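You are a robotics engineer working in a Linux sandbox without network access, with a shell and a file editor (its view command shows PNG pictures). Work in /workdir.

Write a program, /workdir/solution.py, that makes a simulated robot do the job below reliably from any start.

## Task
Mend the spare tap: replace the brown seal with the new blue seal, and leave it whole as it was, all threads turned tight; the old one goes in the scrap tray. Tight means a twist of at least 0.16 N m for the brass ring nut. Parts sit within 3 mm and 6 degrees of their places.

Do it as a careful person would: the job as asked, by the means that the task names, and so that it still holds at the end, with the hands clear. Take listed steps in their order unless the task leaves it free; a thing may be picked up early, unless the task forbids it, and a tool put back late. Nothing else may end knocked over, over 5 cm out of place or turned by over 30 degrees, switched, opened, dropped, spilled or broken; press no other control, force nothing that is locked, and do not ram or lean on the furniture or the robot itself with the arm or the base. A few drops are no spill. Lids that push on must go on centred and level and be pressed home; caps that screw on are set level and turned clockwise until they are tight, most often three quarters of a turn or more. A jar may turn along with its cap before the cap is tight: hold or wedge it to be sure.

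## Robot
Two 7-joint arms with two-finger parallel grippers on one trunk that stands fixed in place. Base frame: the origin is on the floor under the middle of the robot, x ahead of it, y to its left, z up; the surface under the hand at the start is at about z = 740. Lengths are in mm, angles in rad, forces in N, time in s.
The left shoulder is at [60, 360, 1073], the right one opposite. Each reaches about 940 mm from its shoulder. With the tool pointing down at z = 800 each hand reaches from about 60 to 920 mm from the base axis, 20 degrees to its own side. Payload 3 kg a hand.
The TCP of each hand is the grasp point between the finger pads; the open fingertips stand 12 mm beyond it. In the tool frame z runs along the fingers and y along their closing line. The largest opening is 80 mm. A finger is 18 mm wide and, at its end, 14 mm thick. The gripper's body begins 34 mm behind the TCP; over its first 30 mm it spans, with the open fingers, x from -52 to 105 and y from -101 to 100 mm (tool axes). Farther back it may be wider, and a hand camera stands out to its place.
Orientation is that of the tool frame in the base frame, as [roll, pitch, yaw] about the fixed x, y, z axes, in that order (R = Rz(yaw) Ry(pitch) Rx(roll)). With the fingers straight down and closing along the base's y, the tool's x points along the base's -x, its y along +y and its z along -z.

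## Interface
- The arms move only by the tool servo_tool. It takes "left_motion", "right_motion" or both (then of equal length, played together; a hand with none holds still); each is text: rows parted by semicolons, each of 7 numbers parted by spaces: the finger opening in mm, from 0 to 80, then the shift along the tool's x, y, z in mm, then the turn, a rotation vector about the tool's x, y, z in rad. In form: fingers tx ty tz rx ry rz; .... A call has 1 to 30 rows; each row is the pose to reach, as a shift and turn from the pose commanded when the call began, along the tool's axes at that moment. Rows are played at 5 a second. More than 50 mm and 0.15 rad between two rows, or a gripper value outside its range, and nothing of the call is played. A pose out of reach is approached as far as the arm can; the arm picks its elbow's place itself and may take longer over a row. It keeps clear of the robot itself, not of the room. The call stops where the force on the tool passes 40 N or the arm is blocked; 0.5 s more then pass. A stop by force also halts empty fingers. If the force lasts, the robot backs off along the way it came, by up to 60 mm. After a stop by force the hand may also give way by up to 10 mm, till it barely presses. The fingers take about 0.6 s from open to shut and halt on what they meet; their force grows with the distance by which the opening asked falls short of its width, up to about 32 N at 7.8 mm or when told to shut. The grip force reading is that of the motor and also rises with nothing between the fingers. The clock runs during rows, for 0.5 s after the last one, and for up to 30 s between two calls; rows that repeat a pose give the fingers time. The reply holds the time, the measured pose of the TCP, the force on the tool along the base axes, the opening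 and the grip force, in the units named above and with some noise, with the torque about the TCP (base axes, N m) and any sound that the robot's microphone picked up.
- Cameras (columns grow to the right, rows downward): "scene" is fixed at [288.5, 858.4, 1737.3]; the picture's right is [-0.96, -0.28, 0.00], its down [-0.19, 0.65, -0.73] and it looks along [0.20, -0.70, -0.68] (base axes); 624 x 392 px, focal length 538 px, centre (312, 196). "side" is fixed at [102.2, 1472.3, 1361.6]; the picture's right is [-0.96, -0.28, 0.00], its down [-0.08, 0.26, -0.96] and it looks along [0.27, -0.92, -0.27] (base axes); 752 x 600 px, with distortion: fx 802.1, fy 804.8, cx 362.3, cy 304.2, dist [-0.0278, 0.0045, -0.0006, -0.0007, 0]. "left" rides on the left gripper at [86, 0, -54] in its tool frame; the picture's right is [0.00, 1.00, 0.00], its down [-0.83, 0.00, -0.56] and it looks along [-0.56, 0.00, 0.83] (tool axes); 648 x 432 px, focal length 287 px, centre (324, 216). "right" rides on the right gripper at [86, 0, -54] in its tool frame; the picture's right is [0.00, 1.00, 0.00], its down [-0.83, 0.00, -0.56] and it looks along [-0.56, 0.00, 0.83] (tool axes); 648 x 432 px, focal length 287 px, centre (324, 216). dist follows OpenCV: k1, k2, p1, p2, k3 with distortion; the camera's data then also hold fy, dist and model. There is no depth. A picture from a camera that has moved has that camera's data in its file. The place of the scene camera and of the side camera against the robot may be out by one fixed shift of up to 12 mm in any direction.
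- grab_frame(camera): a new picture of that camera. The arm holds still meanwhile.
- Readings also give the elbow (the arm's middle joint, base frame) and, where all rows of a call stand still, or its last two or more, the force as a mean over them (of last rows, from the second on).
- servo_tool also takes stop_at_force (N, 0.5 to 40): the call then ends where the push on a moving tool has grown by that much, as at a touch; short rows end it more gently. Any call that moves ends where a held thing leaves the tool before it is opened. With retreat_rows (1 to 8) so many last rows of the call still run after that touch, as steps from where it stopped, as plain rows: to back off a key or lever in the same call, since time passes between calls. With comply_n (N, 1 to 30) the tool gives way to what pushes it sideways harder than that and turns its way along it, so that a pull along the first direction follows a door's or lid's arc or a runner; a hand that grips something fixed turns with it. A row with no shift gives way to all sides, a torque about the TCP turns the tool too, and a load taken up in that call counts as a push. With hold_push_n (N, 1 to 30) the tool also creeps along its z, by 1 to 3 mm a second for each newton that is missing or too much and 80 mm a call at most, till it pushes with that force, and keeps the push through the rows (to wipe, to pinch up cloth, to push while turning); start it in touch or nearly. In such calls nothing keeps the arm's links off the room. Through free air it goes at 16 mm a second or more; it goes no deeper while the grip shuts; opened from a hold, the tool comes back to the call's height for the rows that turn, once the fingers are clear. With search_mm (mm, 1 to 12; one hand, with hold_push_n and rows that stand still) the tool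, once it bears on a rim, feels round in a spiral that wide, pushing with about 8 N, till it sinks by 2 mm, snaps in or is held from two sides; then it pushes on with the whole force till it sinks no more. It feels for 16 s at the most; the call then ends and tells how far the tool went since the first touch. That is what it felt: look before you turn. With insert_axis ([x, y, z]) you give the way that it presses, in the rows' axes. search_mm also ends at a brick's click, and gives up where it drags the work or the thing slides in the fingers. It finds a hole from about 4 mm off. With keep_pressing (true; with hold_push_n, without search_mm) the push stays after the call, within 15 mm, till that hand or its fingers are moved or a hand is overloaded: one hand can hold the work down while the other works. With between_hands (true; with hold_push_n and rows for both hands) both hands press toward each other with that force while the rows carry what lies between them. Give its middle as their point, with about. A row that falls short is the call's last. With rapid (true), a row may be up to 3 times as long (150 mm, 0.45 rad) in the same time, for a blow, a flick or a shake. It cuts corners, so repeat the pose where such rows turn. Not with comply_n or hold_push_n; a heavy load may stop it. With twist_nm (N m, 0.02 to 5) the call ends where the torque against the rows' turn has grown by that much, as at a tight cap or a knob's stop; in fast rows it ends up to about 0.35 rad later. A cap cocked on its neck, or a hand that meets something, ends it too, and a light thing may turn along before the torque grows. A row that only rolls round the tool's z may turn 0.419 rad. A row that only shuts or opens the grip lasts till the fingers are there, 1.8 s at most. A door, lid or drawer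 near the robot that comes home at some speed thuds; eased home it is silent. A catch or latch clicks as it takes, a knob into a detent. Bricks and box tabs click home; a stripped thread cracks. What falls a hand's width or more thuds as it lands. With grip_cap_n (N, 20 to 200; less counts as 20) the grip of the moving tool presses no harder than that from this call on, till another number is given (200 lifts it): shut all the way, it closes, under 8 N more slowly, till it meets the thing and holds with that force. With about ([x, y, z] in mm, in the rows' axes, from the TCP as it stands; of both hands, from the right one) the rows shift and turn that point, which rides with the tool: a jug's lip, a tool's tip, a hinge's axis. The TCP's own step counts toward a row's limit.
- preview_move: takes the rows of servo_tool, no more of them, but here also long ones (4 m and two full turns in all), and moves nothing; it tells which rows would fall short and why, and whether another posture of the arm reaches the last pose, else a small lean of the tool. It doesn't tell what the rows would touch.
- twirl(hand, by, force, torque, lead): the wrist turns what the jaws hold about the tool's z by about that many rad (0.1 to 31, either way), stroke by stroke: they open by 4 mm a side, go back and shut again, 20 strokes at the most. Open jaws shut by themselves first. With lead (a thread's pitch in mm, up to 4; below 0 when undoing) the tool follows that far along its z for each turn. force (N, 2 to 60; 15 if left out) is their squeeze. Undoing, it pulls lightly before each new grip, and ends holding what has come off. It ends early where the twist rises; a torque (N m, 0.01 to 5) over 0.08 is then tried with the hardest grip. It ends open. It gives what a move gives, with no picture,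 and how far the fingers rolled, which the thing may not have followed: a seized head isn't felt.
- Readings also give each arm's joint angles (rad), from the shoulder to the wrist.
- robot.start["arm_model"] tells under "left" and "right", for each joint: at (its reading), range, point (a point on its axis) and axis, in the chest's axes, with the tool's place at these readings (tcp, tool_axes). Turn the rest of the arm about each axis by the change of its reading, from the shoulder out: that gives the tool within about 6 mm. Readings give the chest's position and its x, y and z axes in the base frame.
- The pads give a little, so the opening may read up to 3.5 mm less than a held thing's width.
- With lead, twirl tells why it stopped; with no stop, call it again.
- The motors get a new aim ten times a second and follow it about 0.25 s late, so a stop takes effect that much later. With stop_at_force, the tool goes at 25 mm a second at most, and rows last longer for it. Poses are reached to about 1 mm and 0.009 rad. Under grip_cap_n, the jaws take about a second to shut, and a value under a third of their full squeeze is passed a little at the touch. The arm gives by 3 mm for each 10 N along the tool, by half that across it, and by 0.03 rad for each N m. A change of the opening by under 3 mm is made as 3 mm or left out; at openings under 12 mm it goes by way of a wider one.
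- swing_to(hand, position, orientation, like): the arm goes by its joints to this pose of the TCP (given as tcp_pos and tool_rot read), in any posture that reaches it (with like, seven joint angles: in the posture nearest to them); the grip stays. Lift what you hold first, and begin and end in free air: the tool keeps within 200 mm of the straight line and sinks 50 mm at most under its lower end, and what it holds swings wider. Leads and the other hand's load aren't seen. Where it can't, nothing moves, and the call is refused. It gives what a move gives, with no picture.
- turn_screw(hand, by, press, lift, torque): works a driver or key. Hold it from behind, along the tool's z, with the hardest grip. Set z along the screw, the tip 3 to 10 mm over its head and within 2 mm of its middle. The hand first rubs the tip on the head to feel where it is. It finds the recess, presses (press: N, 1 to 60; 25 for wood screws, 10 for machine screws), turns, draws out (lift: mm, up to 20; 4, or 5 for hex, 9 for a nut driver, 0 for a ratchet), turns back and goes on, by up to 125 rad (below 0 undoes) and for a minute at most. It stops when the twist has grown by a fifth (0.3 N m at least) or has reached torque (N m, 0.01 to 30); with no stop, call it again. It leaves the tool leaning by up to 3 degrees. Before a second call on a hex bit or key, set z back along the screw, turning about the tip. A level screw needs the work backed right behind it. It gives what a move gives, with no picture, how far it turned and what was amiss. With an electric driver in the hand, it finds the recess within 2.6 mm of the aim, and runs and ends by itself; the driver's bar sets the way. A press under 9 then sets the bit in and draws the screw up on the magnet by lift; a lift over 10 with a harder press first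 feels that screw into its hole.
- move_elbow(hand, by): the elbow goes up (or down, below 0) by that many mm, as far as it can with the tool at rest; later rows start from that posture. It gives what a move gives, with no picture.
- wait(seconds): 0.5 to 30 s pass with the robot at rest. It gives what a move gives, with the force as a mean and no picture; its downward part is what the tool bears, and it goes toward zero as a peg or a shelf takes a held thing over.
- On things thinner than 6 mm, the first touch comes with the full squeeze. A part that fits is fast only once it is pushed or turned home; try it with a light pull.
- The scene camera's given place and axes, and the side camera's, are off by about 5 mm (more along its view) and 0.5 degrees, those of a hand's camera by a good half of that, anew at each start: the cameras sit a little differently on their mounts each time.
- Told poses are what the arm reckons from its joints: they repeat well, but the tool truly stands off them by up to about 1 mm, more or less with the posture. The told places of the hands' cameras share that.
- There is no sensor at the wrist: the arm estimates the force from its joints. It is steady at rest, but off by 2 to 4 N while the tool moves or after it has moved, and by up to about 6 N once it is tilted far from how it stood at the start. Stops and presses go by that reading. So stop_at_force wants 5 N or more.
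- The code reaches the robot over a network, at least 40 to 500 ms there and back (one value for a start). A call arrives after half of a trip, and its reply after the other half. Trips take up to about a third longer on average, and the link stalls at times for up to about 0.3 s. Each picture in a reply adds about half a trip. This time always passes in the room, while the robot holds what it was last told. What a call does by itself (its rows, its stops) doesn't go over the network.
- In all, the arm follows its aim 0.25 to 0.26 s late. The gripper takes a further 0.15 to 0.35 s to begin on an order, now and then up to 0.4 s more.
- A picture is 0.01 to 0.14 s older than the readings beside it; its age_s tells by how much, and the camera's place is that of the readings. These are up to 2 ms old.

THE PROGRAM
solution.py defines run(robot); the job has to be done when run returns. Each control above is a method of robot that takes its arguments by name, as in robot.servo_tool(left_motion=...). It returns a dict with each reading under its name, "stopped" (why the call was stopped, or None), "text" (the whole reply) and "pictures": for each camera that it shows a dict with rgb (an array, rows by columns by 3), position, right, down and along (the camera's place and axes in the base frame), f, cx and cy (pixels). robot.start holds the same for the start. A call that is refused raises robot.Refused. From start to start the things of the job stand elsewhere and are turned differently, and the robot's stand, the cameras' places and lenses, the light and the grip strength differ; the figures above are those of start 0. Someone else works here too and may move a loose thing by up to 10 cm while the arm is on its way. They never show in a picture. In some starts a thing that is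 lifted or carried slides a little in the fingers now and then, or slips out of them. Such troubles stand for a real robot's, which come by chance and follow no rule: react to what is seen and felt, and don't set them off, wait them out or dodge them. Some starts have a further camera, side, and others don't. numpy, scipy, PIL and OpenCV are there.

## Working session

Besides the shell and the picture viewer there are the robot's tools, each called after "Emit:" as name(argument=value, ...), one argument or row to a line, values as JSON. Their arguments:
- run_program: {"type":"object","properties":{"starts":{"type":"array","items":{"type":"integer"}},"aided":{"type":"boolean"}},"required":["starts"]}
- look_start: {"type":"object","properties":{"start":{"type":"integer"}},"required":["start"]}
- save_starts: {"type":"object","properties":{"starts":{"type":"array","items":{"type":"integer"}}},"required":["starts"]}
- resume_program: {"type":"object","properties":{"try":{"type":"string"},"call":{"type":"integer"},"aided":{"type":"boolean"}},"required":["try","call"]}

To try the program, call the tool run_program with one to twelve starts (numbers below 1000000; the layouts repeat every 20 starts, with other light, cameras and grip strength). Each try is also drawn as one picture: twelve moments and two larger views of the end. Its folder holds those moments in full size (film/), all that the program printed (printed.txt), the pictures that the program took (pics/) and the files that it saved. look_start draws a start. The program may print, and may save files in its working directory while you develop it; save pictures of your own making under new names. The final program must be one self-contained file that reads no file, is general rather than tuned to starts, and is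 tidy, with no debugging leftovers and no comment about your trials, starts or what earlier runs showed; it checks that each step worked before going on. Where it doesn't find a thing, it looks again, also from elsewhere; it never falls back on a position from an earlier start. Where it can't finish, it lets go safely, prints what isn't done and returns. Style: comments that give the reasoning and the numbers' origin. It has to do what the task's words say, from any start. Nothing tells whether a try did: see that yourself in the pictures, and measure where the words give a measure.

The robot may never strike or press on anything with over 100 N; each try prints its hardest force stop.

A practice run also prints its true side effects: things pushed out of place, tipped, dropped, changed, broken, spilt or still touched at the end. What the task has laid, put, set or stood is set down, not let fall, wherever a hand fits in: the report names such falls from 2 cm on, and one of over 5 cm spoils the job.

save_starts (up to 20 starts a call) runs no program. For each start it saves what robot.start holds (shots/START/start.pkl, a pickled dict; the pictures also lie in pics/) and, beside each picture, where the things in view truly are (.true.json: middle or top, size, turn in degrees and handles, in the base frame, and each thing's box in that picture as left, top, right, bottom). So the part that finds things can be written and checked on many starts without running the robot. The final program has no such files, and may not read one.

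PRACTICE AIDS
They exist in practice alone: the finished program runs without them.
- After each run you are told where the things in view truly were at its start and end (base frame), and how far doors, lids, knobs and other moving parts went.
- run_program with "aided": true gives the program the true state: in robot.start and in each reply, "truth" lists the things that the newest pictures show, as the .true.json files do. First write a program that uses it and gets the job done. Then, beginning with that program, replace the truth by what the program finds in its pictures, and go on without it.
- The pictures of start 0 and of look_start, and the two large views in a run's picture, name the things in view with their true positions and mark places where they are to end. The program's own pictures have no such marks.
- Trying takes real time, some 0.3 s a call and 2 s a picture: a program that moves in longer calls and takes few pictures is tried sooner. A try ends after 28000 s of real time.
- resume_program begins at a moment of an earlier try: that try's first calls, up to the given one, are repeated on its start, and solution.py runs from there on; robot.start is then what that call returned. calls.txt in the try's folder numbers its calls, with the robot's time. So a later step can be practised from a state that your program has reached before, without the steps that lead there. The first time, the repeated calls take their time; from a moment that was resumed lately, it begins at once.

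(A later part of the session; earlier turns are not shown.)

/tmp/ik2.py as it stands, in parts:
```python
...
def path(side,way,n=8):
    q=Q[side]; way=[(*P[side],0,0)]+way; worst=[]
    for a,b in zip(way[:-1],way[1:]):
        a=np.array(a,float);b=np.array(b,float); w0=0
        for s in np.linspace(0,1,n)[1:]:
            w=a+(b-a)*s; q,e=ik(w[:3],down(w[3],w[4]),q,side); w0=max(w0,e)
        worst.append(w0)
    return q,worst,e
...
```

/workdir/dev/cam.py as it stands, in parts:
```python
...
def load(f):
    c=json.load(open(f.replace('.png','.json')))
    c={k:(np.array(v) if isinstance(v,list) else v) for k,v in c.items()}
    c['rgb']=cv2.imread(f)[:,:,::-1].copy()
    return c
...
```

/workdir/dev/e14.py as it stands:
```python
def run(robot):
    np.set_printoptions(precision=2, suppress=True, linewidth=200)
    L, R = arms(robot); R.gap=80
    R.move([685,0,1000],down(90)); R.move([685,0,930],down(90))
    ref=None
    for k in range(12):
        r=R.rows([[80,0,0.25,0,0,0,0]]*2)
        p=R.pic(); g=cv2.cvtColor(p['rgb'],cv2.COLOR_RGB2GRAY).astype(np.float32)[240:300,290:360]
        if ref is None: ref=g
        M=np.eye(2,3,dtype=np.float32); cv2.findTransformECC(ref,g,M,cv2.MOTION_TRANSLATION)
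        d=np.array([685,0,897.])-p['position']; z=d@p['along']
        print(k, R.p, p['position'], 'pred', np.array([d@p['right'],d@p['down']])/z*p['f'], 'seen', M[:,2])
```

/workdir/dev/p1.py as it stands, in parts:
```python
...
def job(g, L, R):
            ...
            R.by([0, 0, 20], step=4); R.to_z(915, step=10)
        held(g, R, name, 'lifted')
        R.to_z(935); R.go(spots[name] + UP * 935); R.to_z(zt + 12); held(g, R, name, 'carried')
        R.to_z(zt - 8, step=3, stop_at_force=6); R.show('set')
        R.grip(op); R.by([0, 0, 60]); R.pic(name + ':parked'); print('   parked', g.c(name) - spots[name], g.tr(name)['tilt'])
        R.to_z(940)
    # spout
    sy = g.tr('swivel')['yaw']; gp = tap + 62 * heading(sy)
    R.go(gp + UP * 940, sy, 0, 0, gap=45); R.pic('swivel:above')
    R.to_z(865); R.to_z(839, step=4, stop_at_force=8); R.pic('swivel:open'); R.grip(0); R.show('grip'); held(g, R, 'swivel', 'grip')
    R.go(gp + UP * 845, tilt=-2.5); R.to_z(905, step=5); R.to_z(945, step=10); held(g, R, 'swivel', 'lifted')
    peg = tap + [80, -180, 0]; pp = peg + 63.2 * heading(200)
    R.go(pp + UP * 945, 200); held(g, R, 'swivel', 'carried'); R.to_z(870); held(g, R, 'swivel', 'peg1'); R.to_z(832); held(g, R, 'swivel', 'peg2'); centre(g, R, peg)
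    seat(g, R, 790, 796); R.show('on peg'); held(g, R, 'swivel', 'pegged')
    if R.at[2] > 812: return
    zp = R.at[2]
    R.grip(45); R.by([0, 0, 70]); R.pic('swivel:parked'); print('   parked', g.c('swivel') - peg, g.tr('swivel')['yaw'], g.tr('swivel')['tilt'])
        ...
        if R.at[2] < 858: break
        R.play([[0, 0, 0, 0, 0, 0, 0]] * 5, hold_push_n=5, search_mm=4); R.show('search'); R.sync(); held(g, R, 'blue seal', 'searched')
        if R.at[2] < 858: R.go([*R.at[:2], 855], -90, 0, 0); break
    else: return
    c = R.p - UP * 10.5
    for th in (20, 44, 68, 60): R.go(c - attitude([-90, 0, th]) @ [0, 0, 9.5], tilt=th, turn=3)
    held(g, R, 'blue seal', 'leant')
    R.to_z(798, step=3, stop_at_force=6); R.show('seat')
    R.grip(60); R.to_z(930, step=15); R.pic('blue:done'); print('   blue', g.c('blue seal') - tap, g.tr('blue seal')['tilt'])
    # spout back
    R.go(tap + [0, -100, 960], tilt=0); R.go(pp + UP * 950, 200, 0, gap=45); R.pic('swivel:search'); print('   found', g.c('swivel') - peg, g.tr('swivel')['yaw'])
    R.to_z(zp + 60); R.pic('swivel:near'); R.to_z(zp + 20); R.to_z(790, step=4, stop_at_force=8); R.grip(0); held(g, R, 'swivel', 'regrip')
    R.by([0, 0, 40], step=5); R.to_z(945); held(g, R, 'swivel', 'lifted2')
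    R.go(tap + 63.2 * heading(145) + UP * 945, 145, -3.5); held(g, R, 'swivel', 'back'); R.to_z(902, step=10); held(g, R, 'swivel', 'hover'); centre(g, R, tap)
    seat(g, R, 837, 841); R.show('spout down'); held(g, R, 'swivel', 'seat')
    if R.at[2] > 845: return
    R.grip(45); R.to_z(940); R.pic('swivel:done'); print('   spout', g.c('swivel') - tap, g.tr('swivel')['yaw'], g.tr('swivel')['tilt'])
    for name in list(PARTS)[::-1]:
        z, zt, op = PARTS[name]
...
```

```bash
mkdir -p /workdir/src && cd /workdir && cat > dev/data.py <<'E'
import pickle,glob,json,cv2,numpy as np
from scipy.spatial.transform import Rotation as Rot
np.set_printoptions(precision=2, suppress=True, linewidth=200)
def loadpic(f):
    c=json.load(open(f.replace('.png','.json')))
    c={k:(np.array(v) if isinstance(v,list) else v) for k,v in c.items()}
    c['rgb']=cv2.imread(f)[:,:,::-1].copy(); return c
def run(d):
    log=pickle.load(open(d+'/log.pkl','rb'))
    fs=sorted((f for f in glob.glob(d+'/pics/*.png') if not f.split('/')[-1].startswith('000')),key=lambda f:int(f.split('/')[-1].split('_')[0]))[-len(log):]
    for f,l in zip(fs,log):
        l['file']=f
        if l['cam'] in('left','right'):
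            l['at']=np.array(l['read'][l['cam']+'_tcp_pos']); l['axes']=Rot.from_euler('xyz',l['read'][l['cam']+'_tool_rot']).as_matrix(); l['gap']=l['read'][l['cam']+'_finger_gap']
    return log
def tr(l,name):
    k=[n for n in l['truth'] if name in n]
    return l['truth'][k[0]] if k else None
RUNS=[d for d in sorted(glob.glob('/workdir/runs/03[5]_*')+glob.glob('/workdir/runs/04[01]_*')) if len(glob.glob(d+'/pics/*.png'))>15]
E
python3 - <<'E'
import sys; sys.path.insert(0,'dev')
from data import *
ims=[]
for d in RUNS:
    L=run(d); row=[]
    for tag,box in (('dot',(284,176,364,256)),('handle:above',(284,200,364,280))):
        l=[x for x in L if x['tag']==tag][0]; im=cv2.imread(l['file'])[box[1]:box[3],box[0]:box[2]]
        row.append(cv2.resize(im,None,fx=1.6,fy=1.6,interpolation=cv2.INTER_CUBIC))
    for tag in ('dome:parked','nut:parked','slip:parked','nut:above','slip:above'):
        l=[x for x in L if x['tag']==tag]
        row.append(cv2.imread(l[0]['file'])[150:278,260:388] if l else row[-1]*0)
    l=[x for x in L if x['tag']=='brown:parked']
    row.append(cv2.imread(l[0]['file'])[110:238,260:388] if l else row[-1]*0)
    ims.append(np.vstack(row))
cv2.imwrite('/tmp/m.png',np.hstack(ims)); print(RUNS)
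E
```

```text
['/workdir/runs/035_start2', '/workdir/runs/035_start3', '/workdir/runs/040_start4', '/workdir/runs/040_start5', '/workdir/runs/040_start6', '/workdir/runs/040_start8', '/workdir/runs/041_start10', '/workdir/runs/041_start11', '/workdir/runs/041_start12', '/workdir/runs/041_start13', '/workdir/runs/041_start14', '/workdir/runs/041_start15', '/workdir/runs/041_start7', '/workdir/runs/041_start9']
```

View /tmp/m.png

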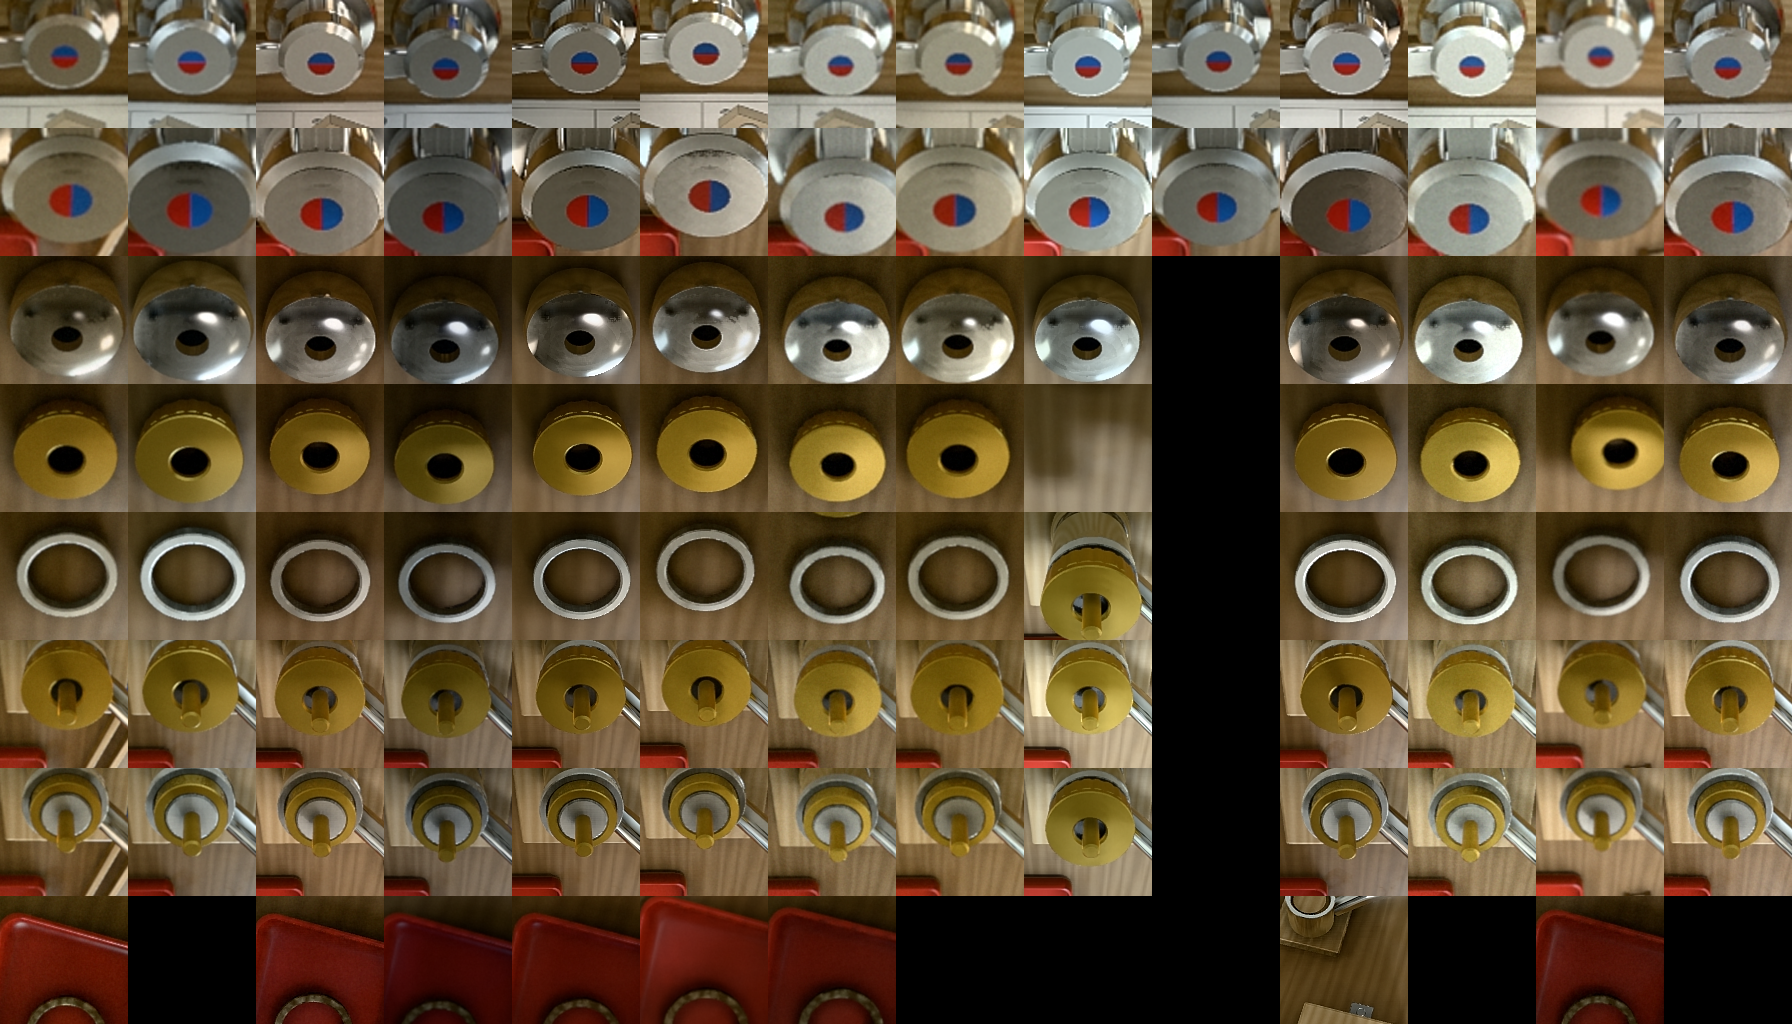

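```bash
cd /workdir && cat > dev/v0.py <<'E'
import numpy as np, cv2
from scipy.spatial.transform import Rotation as Rot
from scipy.optimize import least_squares
UP=np.array([0,0,1.0])
class View:
    def __init__(self, picture, mount=np.zeros(6)):
        self.picture = picture
        self.rgb = np.asarray(picture['rgb'], np.float32)
        self.focal, self.centre = float(picture['f']), np.array([picture['cx'], picture['cy']]) - 0.5
        self.place(mount); self._edges = None
    def place(self, mount):
        told = np.array([self.picture[k] for k in ('right', 'down', 'along')], float)
        self.eye = np.array(self.picture['position'], float) + mount[:3] @ told
        self.frame = Rot.from_rotvec(mount[3:]).as_matrix().T @ told
    def project(self, points):
        local = (np.asarray(points, float) - self.eye) @ self.frame.T
        return self.centre + self.focal * local[..., :2] / np.maximum(local[..., 2:], 1.0)
    def on_level(self, pixel, z):
        ray = np.r_[(np.asarray(pixel) - self.centre) / self.focal, 1.0] @ self.frame
        return self.eye + ray * (z - self.eye[2]) / ray[2]
    @property
    def edges(self):
        if self._edges is None: self._edges = edge_field(self.rgb)
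        return self._edges
def edge_field(rgb, blur=0.8, floor=0.12):
    soft = cv2.GaussianBlur(np.sqrt(rgb + 8), (0, 0), blur)
    gx, gy = cv2.Sobel(soft, -1, 1, 0) / 8, cv2.Sobel(soft, -1, 0, 1) / 8
    xx, yy, xy = (gx * gx).mean(2), (gy * gy).mean(2), (gx * gy).mean(2)
    return np.dstack([xx - yy, 2 * xy, xx + yy])
def sample(image, pixels):
    flat = pixels.reshape(-1, 2).astype(np.float32); n = len(flat)
    grid = np.vstack([flat, np.zeros((-n % 1024, 2), np.float32)]).reshape(-1, 1024, 2)
    out = cv2.remap(image, grid, None, cv2.INTER_LINEAR, borderValue=0)
    return out.reshape(-1, *image.shape[2:])[:n].reshape(pixels.shape[:-1] + image.shape[2:])
def across(field, normals):
    nx, ny = normals[..., 0], normals[..., 1]
    return field[..., 0] * (nx * nx - ny * ny) + field[..., 1] * 2 * nx * ny
def agreement(view, pixels, normals, floor=0.15):
    f = sample(view.edges, pixels)
    return across(f, normals) / (f[..., 2] + floor ** 2)
def normals_of(view, points, tangents):
    px = view.project(points); t = view.project(points + 0.1 * tangents) - px
    t /= np.linalg.norm(t, axis=-1, keepdims=True) + 1e-9
    return px, np.stack([t[..., 1], -t[..., 0]], -1)
def tints(rgb):
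    r, g, b = np.moveaxis(cv2.GaussianBlur(rgb, (0, 0), 0.7), 2, 0); total = r + g + b + 30
    return (r - 1.5 * g) / total - np.maximum(g - b, 0) / total, (b - r) / total
def blobs(mask, least):
    n, lab, st, mid = cv2.connectedComponentsWithStats(mask.astype(np.uint8))
    return [(mid[i], st[i, 4], lab == i) for i in range(1, n) if st[i, 4] >= least]
def find_dots(view, z):
    red, blue = tints(view.rgb); out = []
    reds = blobs(red > 0.07, 6)
    for mb, ab, kb in blobs(blue > 0.14, 6):
        for mr, ar, kr in reds:
            if np.linalg.norm(mb - mr) > 2 * np.sqrt(ab + ar) or max(ab, ar) > 4 * min(ab, ar): continue
            mid = view.on_level((mb + mr) / 2, z); span = view.on_level(mr, z) - view.on_level(mb, z)
            out.append((mid, span, ab, ar))
    return out
def circle(r, z, n=72):
    a = np.arange(n) * 2 * np.pi / n
    return np.c_[r * np.cos(a), r * np.sin(a), np.full(n, z, float)], np.c_[-np.sin(a), np.cos(a), 0 * a]
def snap(view, px, nm, reach):
    steps = np.arange(-reach - 0.5, reach + 0.51, 0.5)
    f = sample(view.edges, px[:, None] + steps[:, None] * nm[:, None])
    power = np.sqrt(np.maximum(across(f, nm[:, None]), 0))
    peak = (power[:, 1:-1] >= power[:, :-2]) & (power[:, 1:-1] > power[:, 2:])
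    merit = peak * power[:, 1:-1] / (power[:, 1:-1] + 0.3) / (1 + (steps[1:-1] / reach) ** 2)
    k = merit.argmax(1) + 1; i = np.arange(len(k))
    a, b, c = power[i, k - 1], power[i, k], power[i, k + 1]
    return steps[k] + 0.25 * np.clip((a - c) / np.minimum(a - 2 * b + c, -1e-6), -1, 1), merit.max(1)
def refine_xy(view, c, P, T):
    c = c.copy()
    for reach in (3, 2, 1.5):
        px, nm = normals_of(view, c + P, T); d, w = snap(view, px, nm, reach)
        J = np.stack([((view.project(c + P + e) - px) * nm).sum(1) for e in np.eye(3)[:2]], 1); x = np.zeros(2)
        for k in range(5):
            ww = w / (1 + ((d - J @ x) / 0.7) ** 2); x = np.linalg.solve(J.T @ (J * ww[:, None]) + 1e-3 * np.eye(2), J.T @ (ww * d))
        c[:2] += x
    return c
def calibrate(views, pixels, guess, zs=0.5):
    def res(x):
        out = []
        for v, p in zip(views, pixels): v.place(x[3:]); out.append((v.project(x[:3]) - p) / 0.7)
        return np.r_[np.concatenate(out), (x[2] - guess[2]) / zs, x[3:6] / 2.5, x[6:] / 0.004]
    s = least_squares(res, np.r_[guess, np.zeros(6)], x_scale=[1] * 6 + [0.003] * 3)
    return s.x[:3], s.x[3:], s.fun
E
python3 - <<'E'
import sys; sys.path.insert(0,'dev')
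from data import *; from v0 import *
cal={}
for d in RUNS:
    L=run(d); tap=np.array(tr(L[2],'dome')['centre'])
    vs=[];px=[];info=[]
    for l in L:
        if l['cam']=='right' and l['tag'] in('survey','dot','handle:above'):
            v=View(loadpic(l['file'])); ds=find_dots(v,897); info.append(len(ds))
            if not ds: continue
            c,span,ab,ar=min(ds,key=lambda x:np.linalg.norm(x[0][:2]-tap[:2]))
            c=refine_xy(v,c,*circle(6,0,36)); vs.append(v); px.append(v.project(c)); info.append((round(np.linalg.norm(span),1),int(np.degrees(np.arctan2(span[1],span[0])))))
    p,m,f=calibrate(vs,px,c,3); p2,m2,f2=calibrate(vs,px,c,0.3); cal[d]=m2
    print(d[-8:],p-[*tap[:2],897],m[:3],np.degrees(m[3:]),'rms %.2f'%(0.7*f[:-7].std()),'|',p2-[*tap[:2],897],m2[:3],[i for i in info[::2]])
print(info)
pickle.dump(cal,open('dev/cal.pkl','wb'))
E
```

```text
5_start2 [-1.69 -1.29 -0.02] [-0.96  2.11  0.51] [-0.12 -0.07 -0.04] rms 0.22 | [-1.69 -1.29 -0.  ] [-0.96  2.12  0.51] [1, 1, 1, 1, 1, 1]
5_start3 [0.8  1.14 1.76] [0.37 3.32 5.35] [ 0.1  -0.19 -0.02] rms 0.33 | [0.79 1.16 0.05] [0.47 2.29 6.18] [1, 1, 1, 1, 1, 1]
0_start4 [ 1.3   0.45 -1.06] [-0.33  0.23  1.5 ] [ 0.14 -0.09  0.02] rms 0.23 | [ 1.31  0.43 -0.02] [-0.34  0.88  1.27] [1, 1, 1, 1, 1, 1]
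0_start5 [1.   0.26 0.69] [ 1.12 -1.29 -0.58] [ 0.05 -0.   -0.  ] rms 0.28 | [1.   0.27 0.02] [ 1.14 -1.73 -0.42] [1, 1, 1, 1, 2, 2]
0_start6 [ 0.02  0.02 -0.41] [-2.56  0.2  -0.6 ] [-0.05 -0.09  0.  ] rms 0.11 | [ 0.02  0.01 -0.01] [-2.57  0.44 -0.72] [1, 1, 1, 1, 1, 1]
0_start8 [-0.49  0.72 -2.24] [-1.32  4.22  0.62] [-0.06  0.01 -0.02] rms 0.32 | [-0.47  0.7  -0.05] [-1.24  5.49 -0.05] [1, 1, 1, 1, 1, 1]
_start10 [-1.44  0.04 -0.82] [-3.13 -1.82 -2.84] [ 0.01 -0.05  0.05] rms 0.28 | [-1.43  0.02 -0.02] [-3.15 -1.33 -3.1 ] [1, 1, 1, 1, 1, 1]
_start11 [0.11 1.3  0.32] [0.43 1.78 3.03] [0.19 0.11 0.02] rms 0.31 | [0.1  1.3  0.01] [0.43 1.59 3.13] [1, 1, 1, 1, 1, 1]
_start12 [ 0.4   0.44 -1.17] [-0.82 -0.34 -1.83] [ 0.03 -0.01 -0.03] rms 0.22 | [ 0.42  0.42 -0.03] [-0.84  0.38 -2.09] [1, 1, 1, 1, 1, 1]
_start13 [ 0.37  0.35 -1.1 ] [-0.68  0.48 -1.58] [-0.07 -0.01  0.01] rms 0.17 | [ 0.38  0.33 -0.03] [-0.7   1.15 -1.8 ] [1, 1, 1, 1, 1, 1]
_start14 [0.1  1.19 1.34] [-1.22  0.72  2.17] [-0.04  0.02 -0.05] rms 0.27 | [0.09 1.21 0.03] [-1.2  -0.11  2.49] [1, 1, 1, 1, 1, 1]
_start15 [-1.13  0.69 -1.03] [ 0.85 -1.06 -0.78] [ 0.16  0.02 -0.01] rms 0.21 | [-1.12  0.66 -0.02] [ 0.83 -0.42 -1.03] [1, 1, 1, 1, 1, 1]
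1_start7 [ 0.06 -0.34 -0.71] [-0.94  2.22  0.01] [-0.2   0.06 -0.04] rms 0.25 | [ 0.06 -0.35 -0.02] [-0.95  2.64 -0.12] [1, 1, 1, 1, 1, 1]
1_start9 [ 0.53 -0.72  0.14] [-1.41 -1.32 -0.1 ] [ 0.06  0.07 -0.01] rms 0.18 | [ 0.53 -0.71  0.  ] [-1.41 -1.41 -0.07] [1, 1, 1, 1, 1, 2]
[1, (np.float64(5.2), -4), 1, (np.float64(5.3), 0), 1, (np.float64(5.3), 0), 1, (np.float64(5.6), 0), 1, (np.float64(5.3), 0), 2, (np.float64(5.2), 0)]
```

```bash
cd /workdir && python3 - <<'E'
import sys; sys.path.insert(0,'dev')
from data import *; from v0 import *
cal=pickle.load(open('dev/cal.pkl','rb'))
for d in RUNS[:1]+RUNS[6:7]+RUNS[2:3]:
    L=run(d); tap=np.array(tr(L[2],'dome')['centre']); print(d)
    for l in L:
        if l['cam']=='right' and l['tag'] in('survey','fingers','dot','handle:above','handle:open','handle:grip'):
            pic=loadpic(l['file']); v=View(pic,cal[d]); ds=find_dots(v,897)
            if not ds: continue
            c,span,ab,ar=min(ds,key=lambda x:np.linalg.norm(x[0][:2]-tap[:2]))
            c=refine_xy(v,c,*circle(6,0,36))
            print('  ',l['tag'],c[:2]-tap[:2],'tcp',l['at']-[*tap[:2],897],'cam in tool',l['axes'].T@(pic['position']-l['at']),pic.get('age_s'),np.array(l['read']['right_joint angles']))
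E
grep -h dF runs/035_start2/printed.txt runs/041_start10/out.txt runs/040_start4/out.txt
```

```text
/workdir/runs/035_start2
   survey [-1.93 -1.29] tcp [-64.8  70.  203. ] cam in tool [ 87.01  -0.81 -52.89] 0.055 [0.17 0.39 0.23 1.43 0.04 1.65 0.39]
   fingers [-1.45 -1.27] tcp [-65.5  69.8 202.8] cam in tool [ 87.1   -0.64 -53.25] 0.049 [0.17 0.39 0.23 1.44 0.04 1.65 0.39]
   dot [-1.55 -1.12] tcp [-26.3  -0.3 111.5] cam in tool [ 87.09  -0.22 -53.98] 0.046 [ 0.1   0.28  0.17  1.87 -0.05  0.99  0.3 ]
   dot [-1.67 -1.49] tcp [ 1.9  0.5 70.4] cam in tool [ 87.2   -0.63 -53.4 ] 0.032 [ 0.11  0.41  0.16  1.79 -0.07  0.95  0.3 ]
   dot [-1.38 -1.39] tcp [-2.1 -0.1 69.8] cam in tool [ 85.49   0.98 -53.87] 0.037 [-0.3   0.47  0.62  1.8  -0.32  0.98 -2.69]
   dot [-1.66 -1.14] tcp [ 0.2  1.6 70.3] cam in tool [ 86.64   1.22 -53.86] 0.047 [-0.08  0.42  0.37  1.8  -0.18  0.95 -1.2 ]
   handle:above [-1.59 -1.15] tcp [ 0.   0.2 43.1] cam in tool [ 86.68   0.99 -54.25] 0.033 [-0.07  0.46  0.36  1.82 -0.2   0.9  -1.2 ]
   handle:open [-1.64  0.39] tcp [ 0.1  0.7 -9.4] cam in tool [ 86.68   0.99 -53.95] 0.055 [-0.06  0.54  0.34  1.84 -0.24  0.8  -1.17]
   handle:grip [-1.3   0.43] tcp [ 0.   0.4 -9.1] cam in tool [ 86.78   0.87 -53.85] 0.042 [-0.06  0.54  0.34  1.84 -0.24  0.8  -1.17]
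/workdir/runs/041_start10
   survey [-1.57  0.04] tcp [-114.9  -79.9  202.3] cam in tool [ 87.5   -0.2  -53.71] 0.1 [0.23 0.39 0.15 1.43 0.07 1.65 0.37]
   dot [-1.28 -0.03] tcp [-26.   -0.6 112. ] cam in tool [ 87.2    0.09 -53.4 ] 0.118 [ 0.35  0.6   0.13  1.38 -0.08  1.18  0.49]
   dot [-0.91  0.08] tcp [ 1.6 -0.4 69.6] cam in tool [ 87.19  -0.2  -53.97] 0.117 [ 0.34  0.73  0.12  1.26 -0.09  1.15  0.47]
   dot [-1.43  0.14] tcp [-1.5  0.2 69.6] cam in tool [ 85.4    1.01 -54.  ] 0.103 [ 0.02  0.81  0.62  1.26 -0.47  1.21 -2.5 ]
   dot [-1.2  0.3] tcp [ 0.   1.1 70. ] cam in tool [ 86.45   0.66 -53.81] 0.132 [ 0.19  0.76  0.35  1.26 -0.26  1.17 -1.01]
   handle:above [-1.34 -0.35] tcp [ 0.4  0.1 42.8] cam in tool [ 86.56   1.16 -53.81] 0.123 [ 0.19  0.78  0.35  1.29 -0.27  1.12 -1.01]
   handle:open [-1.07 -2.41] tcp [ 0.1 -0.3 -8.8] cam in tool [ 86.81   0.44 -53.53] 0.107 [ 0.2   0.84  0.33  1.31 -0.29  1.03 -1.  ]
   handle:grip [-0.67 -2.35] tcp [ 0.3 -0.3 -8.9] cam in tool [ 86.6    0.84 -53.8 ] 0.113 [ 0.2   0.84  0.33  1.31 -0.29  1.03 -1.  ]
/workdir/runs/040_start4
   survey [2.   0.75] tcp [-65.6 -29.9 202.7] cam in tool [ 84.88  -0.32 -54.16] 0.015 [0.2  0.39 0.19 1.43 0.06 1.66 0.38]
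   fingers [1.91 0.68] tcp [-65.6 -30.  202.8] cam in tool [ 84.9   -0.41 -53.94] 0.014 [0.2  0.39 0.19 1.43 0.06 1.66 0.38]
   dot [1.18 0.47] tcp [-27.   -0.3 111.9] cam in tool [ 84.9   -0.05 -53.7 ] 0.031 [ 0.26  0.37  0.17  1.73 -0.07  1.04  0.45]
   dot [1.2  0.26] tcp [ 1.2 -0.4 69.7] cam in tool [ 85.    -0.26 -53.6 ] 0.038 [ 0.26  0.5   0.16  1.65 -0.09  1.    0.45]
   dot [1.42 0.5 ] tcp [-2.5 -0.1 69.9] cam in tool [ 87.8    0.74 -54.  ] 0.022 [-0.15  0.58  0.66  1.65 -0.4   1.04 -2.52]
   dot [1.28 0.56] tcp [-0.1  0.9 70.3] cam in tool [ 86.    -1.28 -53.8 ] 0.016 [ 0.07  0.52  0.39  1.65 -0.23  1.02 -1.04]
   handle:above [1.23 0.34] tcp [-0.2 -0.2 42.8] cam in tool [ 86.6   -1.28 -53.8 ] 0.023 [ 0.07  0.56  0.38  1.67 -0.24  0.96 -1.03]
   handle:open [1.18 0.64] tcp [ 0.  -0.5 -8.8] cam in tool [ 86.7   -1.18 -53.8 ] 0.031 [ 0.09  0.63  0.36  1.69 -0.27  0.87 -1.01]
   handle:grip [1.13 0.62] tcp [ 0.  -0.6 -8.6] cam in tool [ 86.6   -1.18 -53.7 ] 0.027 [ 0.09  0.63  0.36  1.69 -0.27  0.87 -1.01]
   dF [ 0.8 -1.1  2.9]
   dF [-3.  -1.1  2.2]
   dF [ 0.1 -0.1 -0.1]
   dF [ 0.2 -0.4 -0.8]
   dF [ 0.1 -0.2  0.1]
   dF [-0.2  0.1 -0.1]
   dF [-0.1 -0.1 -0.5]
   dF [3.4 0.4 1.2]
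   dF [0.1 0.  0. ]
   dF [-0.4  0.2 -0.3]
   dF [ 0.4 -0.5  2.9]
   dF [0.1 2.4 2.6]
```

```bash
cd /workdir && python3 - <<'E'
import sys; sys.path.insert(0,'dev')
from data import *; from v0 import *
M=np.array([[0,1,0],[-0.827,0,-0.562],[-0.562,0,0.827]])
for d in RUNS[2:4]+RUNS[6:7]:
  L=run(d)
  for cam in('right','left'):
    O=[];A=[];Rr=[];T=[]
    for l in L:
        if l['cam']==cam:
            c=json.load(open(l['file'].replace('png','json'))); O.append(np.array(c['position'])-l['at']); A.append(l['axes']); T.append(l['tag'])
            Rr.append(np.array([c['right'],c['down'],c['along']])@l['axes'])
    O=np.array(O);A=np.array(A);Rr=np.array(Rr)
    G=np.concatenate([A,np.tile(np.eye(3),(len(A),1,1))],2).reshape(-1,6); x=np.linalg.lstsq(np.vstack([G,[[0,0,0,0,0,.3]]]),np.r_[O.ravel(),0],rcond=None)[0]; r=(O.ravel()-G@x).reshape(-1,3)
    rv=Rot.from_matrix(Rr@Rr.mean(0).T).as_rotvec()
    print(d[-8:],cam,x,'res',r.std(0),abs(r).max(0),'rot sd deg',np.degrees(rv.std(0)),np.degrees(abs(rv).max(0)),Rr.mean(0)[2].round(4).tolist(),c['f'])
    if cam=='right': print([(t,list(v.round(1))) for t,v in zip(T,r) if abs(v).max()>0.6][:8])
print(c)
E
```

```text
0_start4 right [ 86.16   0.08 -53.67   1.34  -0.4    0.05] res [0.17 0.21 0.24] [0.47 0.56 0.66] rot sd deg [0.12 0.08 0.05] [0.25 0.23 0.13] [-0.563, -0.0008, 0.8264] 287.1
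[('swivel:carried', [np.float64(0.0), np.float64(-0.4), np.float64(-0.7)])]
0_start4 left [ 86.03  -0.09 -53.94  -0.53   1.7   -0.06] res [0.29 0.15 0.3 ] [0.59 0.3  0.61] rot sd deg [0.08 0.09 0.04] [0.22 0.21 0.08] [-0.5635, -0.0001, 0.8261] 287.1
0_start5 right [ 86.2    0.04 -54.05   0.96   0.18  -0.24] res [0.19 0.2  0.26] [0.55 0.45 0.92] rot sd deg [0.09 0.08 0.05] [0.2  0.23 0.12] [-0.5628, -0.0002, 0.8266] 287.1
[('swivel:back', [np.float64(0.2), np.float64(-0.2), np.float64(-0.9)]), ('handle:near', [np.float64(0.2), np.float64(-0.3), np.float64(-0.7)]), ('handle:hover', [np.float64(0.1), np.float64(-0.3), np.float64(-0.8)])]
0_start5 left [ 86.16   0.14 -54.07  -0.62   1.01  -0.27] res [0.13 0.16 0.22] [0.34 0.29 0.55] rot sd deg [0.05 0.08 0.05] [0.08 0.18 0.11] [-0.5632, -0.0008, 0.8263] 287.1
_start10 right [ 86.25  -0.02 -54.05  -0.93  -0.21  -0.17] res [0.21 0.23 0.34] [0.8  0.83 1.23] rot sd deg [0.05 0.05 0.06] [0.13 0.17 0.18] [-0.562, -0.0009, 0.8271] 287.1
[('dot', [np.float64(0.1), np.float64(-0.8), np.float64(0.1)]), ('swivel:peg2', [np.float64(0.3), np.float64(-0.1), np.float64(-0.6)]), ('swivel:parked', [np.float64(-0.2), np.float64(0.1), np.float64(1.0)]), ('blue:above', [np.float64(-0.8), np.float64(0.8), np.float64(-0.9)]), ('swivel:near', [np.float64(-0.1), np.float64(0.0), np.float64(-0.6)]), ('swivel:lifted2', [np.float64(-0.1), np.float64(0.3), np.float64(1.2)]), ('slip:search', [np.float64(0.1), np.float64(0.5), np.float64(0.6)]), ('nut:near', [np.float64(0.3), np.float64(0.2), np.float64(-0.6)])]
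_start10 left [ 86.36   0.   -54.17   0.76  -0.82  -0.48] res [0.17 0.18 0.39] [0.3 0.4 1. ] rot sd deg [0.05 0.03 0.04] [0.09 0.07 0.08] [-0.5618, 0.0001, 0.8273] 287.1
{'position': [820.6, 97.7, 918.4], 'right': [-0.968, -0.2508, 0.0014], 'down': [-0.2429, 0.9388, 0.2442], 'along': [-0.0625, 0.2361, -0.9698], 'f': 287.1, 'cx': 324.0, 'cy': 216.0, 'age_s': 0.106}
```

```bash
cd /workdir && cat >> dev/data.py <<'E'
def fixed(L):
    """attach pictures, with the told camera place moved into the frame of the TCP readings"""
    for cam in('left','right'):
        ls=[l for l in L if l['cam']==cam]
        for l in ls: l['meta']=json.load(open(l['file'].replace('.png','.json')))
        if not ls: continue
        off=np.mean([np.array(l['meta']['position'])-l['at']-l['axes']@[86.2,0,-54] for l in ls[:8]],0)
        for l in ls: l['off']=off
    return L
def pic(l):
    p=loadpic(l['file']); p['position']=p['position']-l.get('off',0); return p
E
python3 - <<'E'
import sys; sys.path.insert(0,'dev')
from data import *; from v0 import *
cal={}
for d in RUNS:
    L=fixed(run(d)); tap=np.array(tr(L[2],'dome')['centre'])
    vs=[];px=[]
    for l in L:
        if l['cam']=='right' and l['tag'] in('survey','dot','handle:above','handle:open'):
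            v=View(pic(l)); ds=find_dots(v,897)
            if not ds: continue
            c,span,ab,ar=min(ds,key=lambda x:np.linalg.norm(x[0][:2]-tap[:2]))
            c=refine_xy(v,c,*circle(6,0,36)); vs.append(v); px.append(v.project(c))
    c[2]=897
    p,m,f=calibrate(vs,px,c,3); p2,m2,f2=calibrate(vs,px,c,0.3); cal[d]=(m2,p2)
    print(d[-8:],p-[*tap[:2],897],m[:3],np.degrees(m[3:]),'rms %.2f'%(0.7*f[:-7].std()),'|',p2-[*tap[:2],897],m2[:3],np.degrees(m2[3:]))
pickle.dump(cal,open('dev/cal.pkl','wb'))
E
```

```text
5_start2 [-0.64 -0.72  0.95] [-0.8   2.47  1.51] [-0.14 -0.13 -0.03] rms 0.20 | [-0.65 -0.71  0.03] [-0.81  1.88  2.21] [-0.17 -0.12 -0.05]
5_start3 [ 0.21 -0.09  2.58] [-0.07  3.48  6.48] [ 0.13 -0.04  0.06] rms 0.33 | [ 0.2  -0.08  0.08] [0.02 1.91 8.41] [ 0.06 -0.07  0.13]
0_start4 [ 0.    0.74 -0.49] [-0.44  0.4   2.04] [ 0.14 -0.06  0.04] rms 0.22 | [ 0.    0.74 -0.02] [-0.44  0.71  1.68] [ 0.16 -0.05  0.04]
0_start5 [ 0.05  0.13 -0.11] [ 1.22 -1.86 -1.69] [ 0.05 -0.03 -0.01] rms 0.26 | [ 0.05  0.13 -0.  ] [ 1.21 -1.79 -1.77] [ 0.05 -0.03 -0.01]
0_start6 [-0.73  0.73 -0.4 ] [-2.32  0.01 -0.83] [-0.07 -0.16 -0.06] rms 0.14 | [-0.73  0.73 -0.01] [-2.33  0.26 -1.12] [-0.06 -0.16 -0.06]
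0_start8 [-0.58  0.02 -1.74] [-1.69  3.99  0.52] [-0.08  0.13  0.08] rms 0.34 | [-0.56  0.01 -0.05] [-1.68  5.07 -0.72] [-0.03  0.12  0.1 ]
_start10 [-0.48  0.44 -2.1 ] [-3.   -2.53 -4.06] [ 0.07 -0.12  0.07] rms 0.20 | [-0.47  0.42 -0.06] [-3.03 -1.22 -5.57] [ 0.13 -0.11  0.04]
_start11 [ 0.25 -0.05  0.53] [0.25 1.76 3.06] [0.18 0.18 0.09] rms 0.29 | [ 0.24 -0.04  0.02] [0.24 1.43 3.45] [0.16 0.18 0.08]
_start12 [-0.74  0.52 -2.54] [-0.7  -1.39 -3.86] [ 0.04 -0.05 -0.03] rms 0.20 | [-0.72  0.5  -0.08] [-0.74  0.22 -5.67] [ 0.13 -0.05 -0.04]
_start13 [-0.8   1.06 -3.2 ] [-0.75 -0.87 -4.27] [-0.04  0.    0.08] rms 0.26 | [-0.78  1.03 -0.1 ] [-0.8   1.17 -6.54] [0.07 0.01 0.06]
_start14 [0.1  0.51 1.71] [-1.11  0.84  2.49] [-0.05 -0.01 -0.09] rms 0.24 | [0.09 0.52 0.05] [-1.09 -0.24  3.76] [-0.11 -0.01 -0.08]
_start15 [-0.34  0.88 -0.91] [ 0.84 -1.11 -0.74] [ 0.15  0.02 -0.01] rms 0.20 | [-0.33  0.86 -0.02] [ 0.82 -0.55 -0.95] [ 0.17  0.02 -0.01]
1_start7 [-1.    0.03 -2.  ] [-0.71  1.26 -1.75] [-0.19 -0.02 -0.08] rms 0.36 | [-0.99  0.01 -0.06] [-0.73  2.53 -3.17] [-0.12 -0.01 -0.09]
1_start9 [-0.25 -1.12  0.59] [-1.3  -1.29  0.13] [ 0.05  0.04 -0.05] rms 0.19 | [-0.25 -1.12  0.02] [-1.29 -1.66  0.56] [ 0.03  0.04 -0.05]
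```

```bash
cd /workdir && sed -i 's|x\[3:6\] / 2.5|x[3:6] / [2.5, 2.5, 5]|' dev/v0.py && python3 - <<'E'
import sys; sys.path.insert(0,'dev')
from data import *; from v0 import *
cal=pickle.load(open('dev/cal.pkl','rb'))
RUNS=[d for d in RUNS if d[-2:] not in('12','13','14')]
def hough(tags,z0,z1):
    rs=np.arange(2,32,0.25); zs=np.arange(z0,z1,0.25); acc=np.zeros((3,len(zs),len(rs))); n=0
    a=np.arange(48)*2*np.pi/48; U=np.c_[np.cos(a),np.sin(a),0*a]; T=np.c_[-np.sin(a),np.cos(a),0*a]
    for d in RUNS:
        m,p=cal[d]
        for l in fixed(run(d)):
            if l['tag'] in tags and l['cam']=='right':
                v=View(pic(l),m); c=p*[1,1,0]
                if 'peg' in tags: c=c+[80,-180,0]
                P=c+rs[None,:,None,None]*U+zs[:,None,None,None]*UP
                px,nm=normals_of(v,P,T); s=agreement(v,px,nm,0.5)
                near=U@(v.eye-c)>0
                acc[0]+=s[...,near].mean(-1); acc[2]+=s[...,~near].mean(-1); n+=1
    acc/=n; acc[1]=np.minimum(acc[0],acc[2])
    im=np.clip(acc.transpose(1,2,0)[::-1]*400,0,255).astype(np.uint8); im=cv2.resize(im,None,fx=3,fy=3,interpolation=cv2.INTER_NEAREST)
    s=acc[0]+acc[2]; mx=(s==cv2.dilate(s,np.ones((9,9))))&(s>0.45)
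    print(tags,n,[(float(rs[j]),float(zs[i]),round(acc[0,i,j],2).item(),round(acc[2,i,j],2).item()) for i,j in sorted(zip(*np.nonzero(mx)),key=lambda t:-s[t])][:9])
    cv2.putText(im,tags[0],(3,12),0,0.45,(255,255,255)); return im
ims=[hough(('dot','handle:above'),865,905),hough(('dome:above','dome:open','handle:lifted'),835,875),hough(('nut:above','nut:open'),835,875),hough(('slip:above','slip:open'),825,865),hough(('swivel:above',),820,860),
 hough(('blue:done',),780,820),hough(('blue:done','swivel:above','slip:above'),850,890),hough(('peg','swivel:peg1','swivel:peg2'),760,800),hough(('peg','swivel:parked','swivel:search','swivel:near'),760,800)]
ims.append(ims[0]*0)
cv2.imwrite('/tmp/m.png',np.vstack([np.hstack(ims[:5]),np.hstack(ims[5:])]))
E
```

```text
('dot', 'handle:above') 55 [(5.75, 897.0, 0.74, 0.76), (19.0, 893.75, 0.57, 0.51), (16.0, 897.0, 0.47, 0.43), (26.25, 866.25, 0.41, 0.15), (11.75, 888.5, 0.28, 0.2)]
('dome:above', 'dome:open', 'handle:lifted') 33 [(26.0, 865.5, 0.41, 0.38), (7.25, 868.5, 0.34, 0.16)]
('nut:above', 'nut:open') 22 [(8.75, 860.25, 0.64, 0.24), (24.5, 861.25, 0.43, 0.33), (24.75, 844.0, 0.64, -0.04), (25.5, 836.25, 0.53, 0.02), (4.75, 857.5, 0.38, 0.09)]
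('slip:above', 'slip:open') 22 [(14.5, 855.25, 0.63, 0.48), (19.5, 855.75, 0.42, 0.32), (4.0, 856.0, 0.53, 0.13), (25.0, 846.0, 0.54, 0.12), (20.75, 844.75, 0.56, 0.09), (25.75, 837.75, 0.52, 0.13), (20.0, 853.25, 0.32, 0.28), (21.75, 850.75, 0.26, 0.25), (20.75, 841.75, 0.44, 0.05)]
('swivel:above',) 11 [(13.5, 857.75, 0.67, 0.79), (24.25, 839.75, 0.74, 0.54), (20.75, 849.5, 0.65, 0.51), (25.5, 820.0, 0.65, 0.24), (20.25, 831.5, 0.47, 0.4)]
('blue:done',) 3 [(22.5, 798.75, 0.63, 0.54), (22.75, 796.5, 0.63, 0.54), (26.0, 780.0, 0.67, 0.46), (16.25, 819.75, 0.72, 0.26), (24.25, 819.75, 0.58, 0.31), (16.0, 797.75, 0.7, 0.17), (15.5, 782.0, 0.66, 0.2), (15.75, 780.0, 0.66, 0.2)]
('blue:done', 'swivel:above', 'slip:above') 25 [(13.75, 856.25, 0.72, 0.69), (20.0, 854.0, 0.57, 0.45), (20.75, 850.0, 0.51, 0.39), (4.0, 882.5, 0.38, 0.47), (14.25, 869.75, 0.32, 0.17)]
('peg', 'swivel:peg1', 'swivel:peg2') 20 [(17.0, 785.5, 0.21, 0.42), (19.75, 783.5, 0.15, 0.31), (21.0, 777.0, 0.15, 0.3)]
('peg', 'swivel:parked', 'swivel:search', 'swivel:near') 15 [(20.0, 790.75, 0.82, 0.71), (17.25, 785.75, 0.7, 0.72), (20.0, 783.0, 0.75, 0.47), (18.0, 797.0, 0.53, 0.65), (20.25, 776.5, 0.64, 0.55), (18.25, 799.75, 0.56, 0.61), (25.0, 790.5, 0.55, 0.5), (23.75, 765.5, 0.28, 0.57), (25.25, 761.0, 0.3, 0.54)]
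```

View /tmp/m.png

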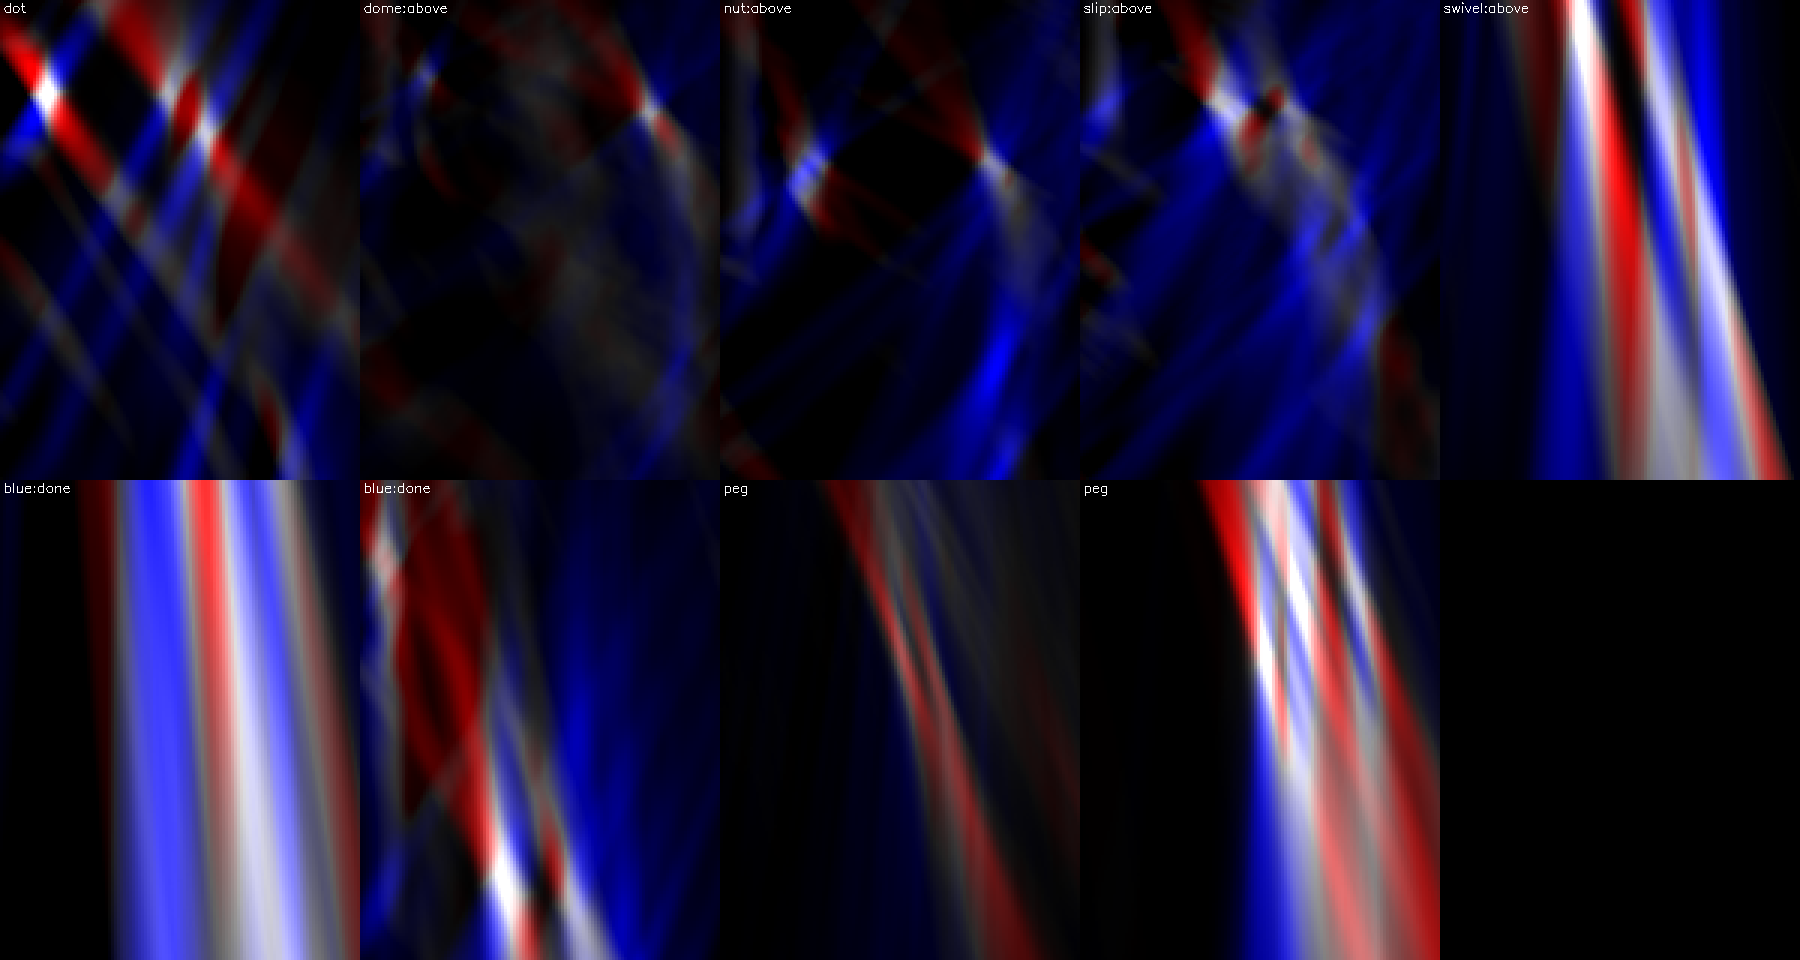

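```bash
cd /workdir && python3 - <<'E'
import sys; sys.path.insert(0,'dev')
from data import *
rows=[]
for d in ['runs/041_start10','runs/041_start11','runs/041_start15','runs/040_start5']:
    L=run(d); r=[]
    for tag in('brown:above','brown:near','brown:up','brown:hung','brown:regrip','brown:lifted'):
        l=[x for x in L if x['tag']==tag][0]; r.append(cv2.imread(l['file'])[60:,164:484])
    rows.append(np.hstack(r))
cv2.imwrite('/tmp/m.png',np.vstack(rows))
E
```

```text
(no output)
```

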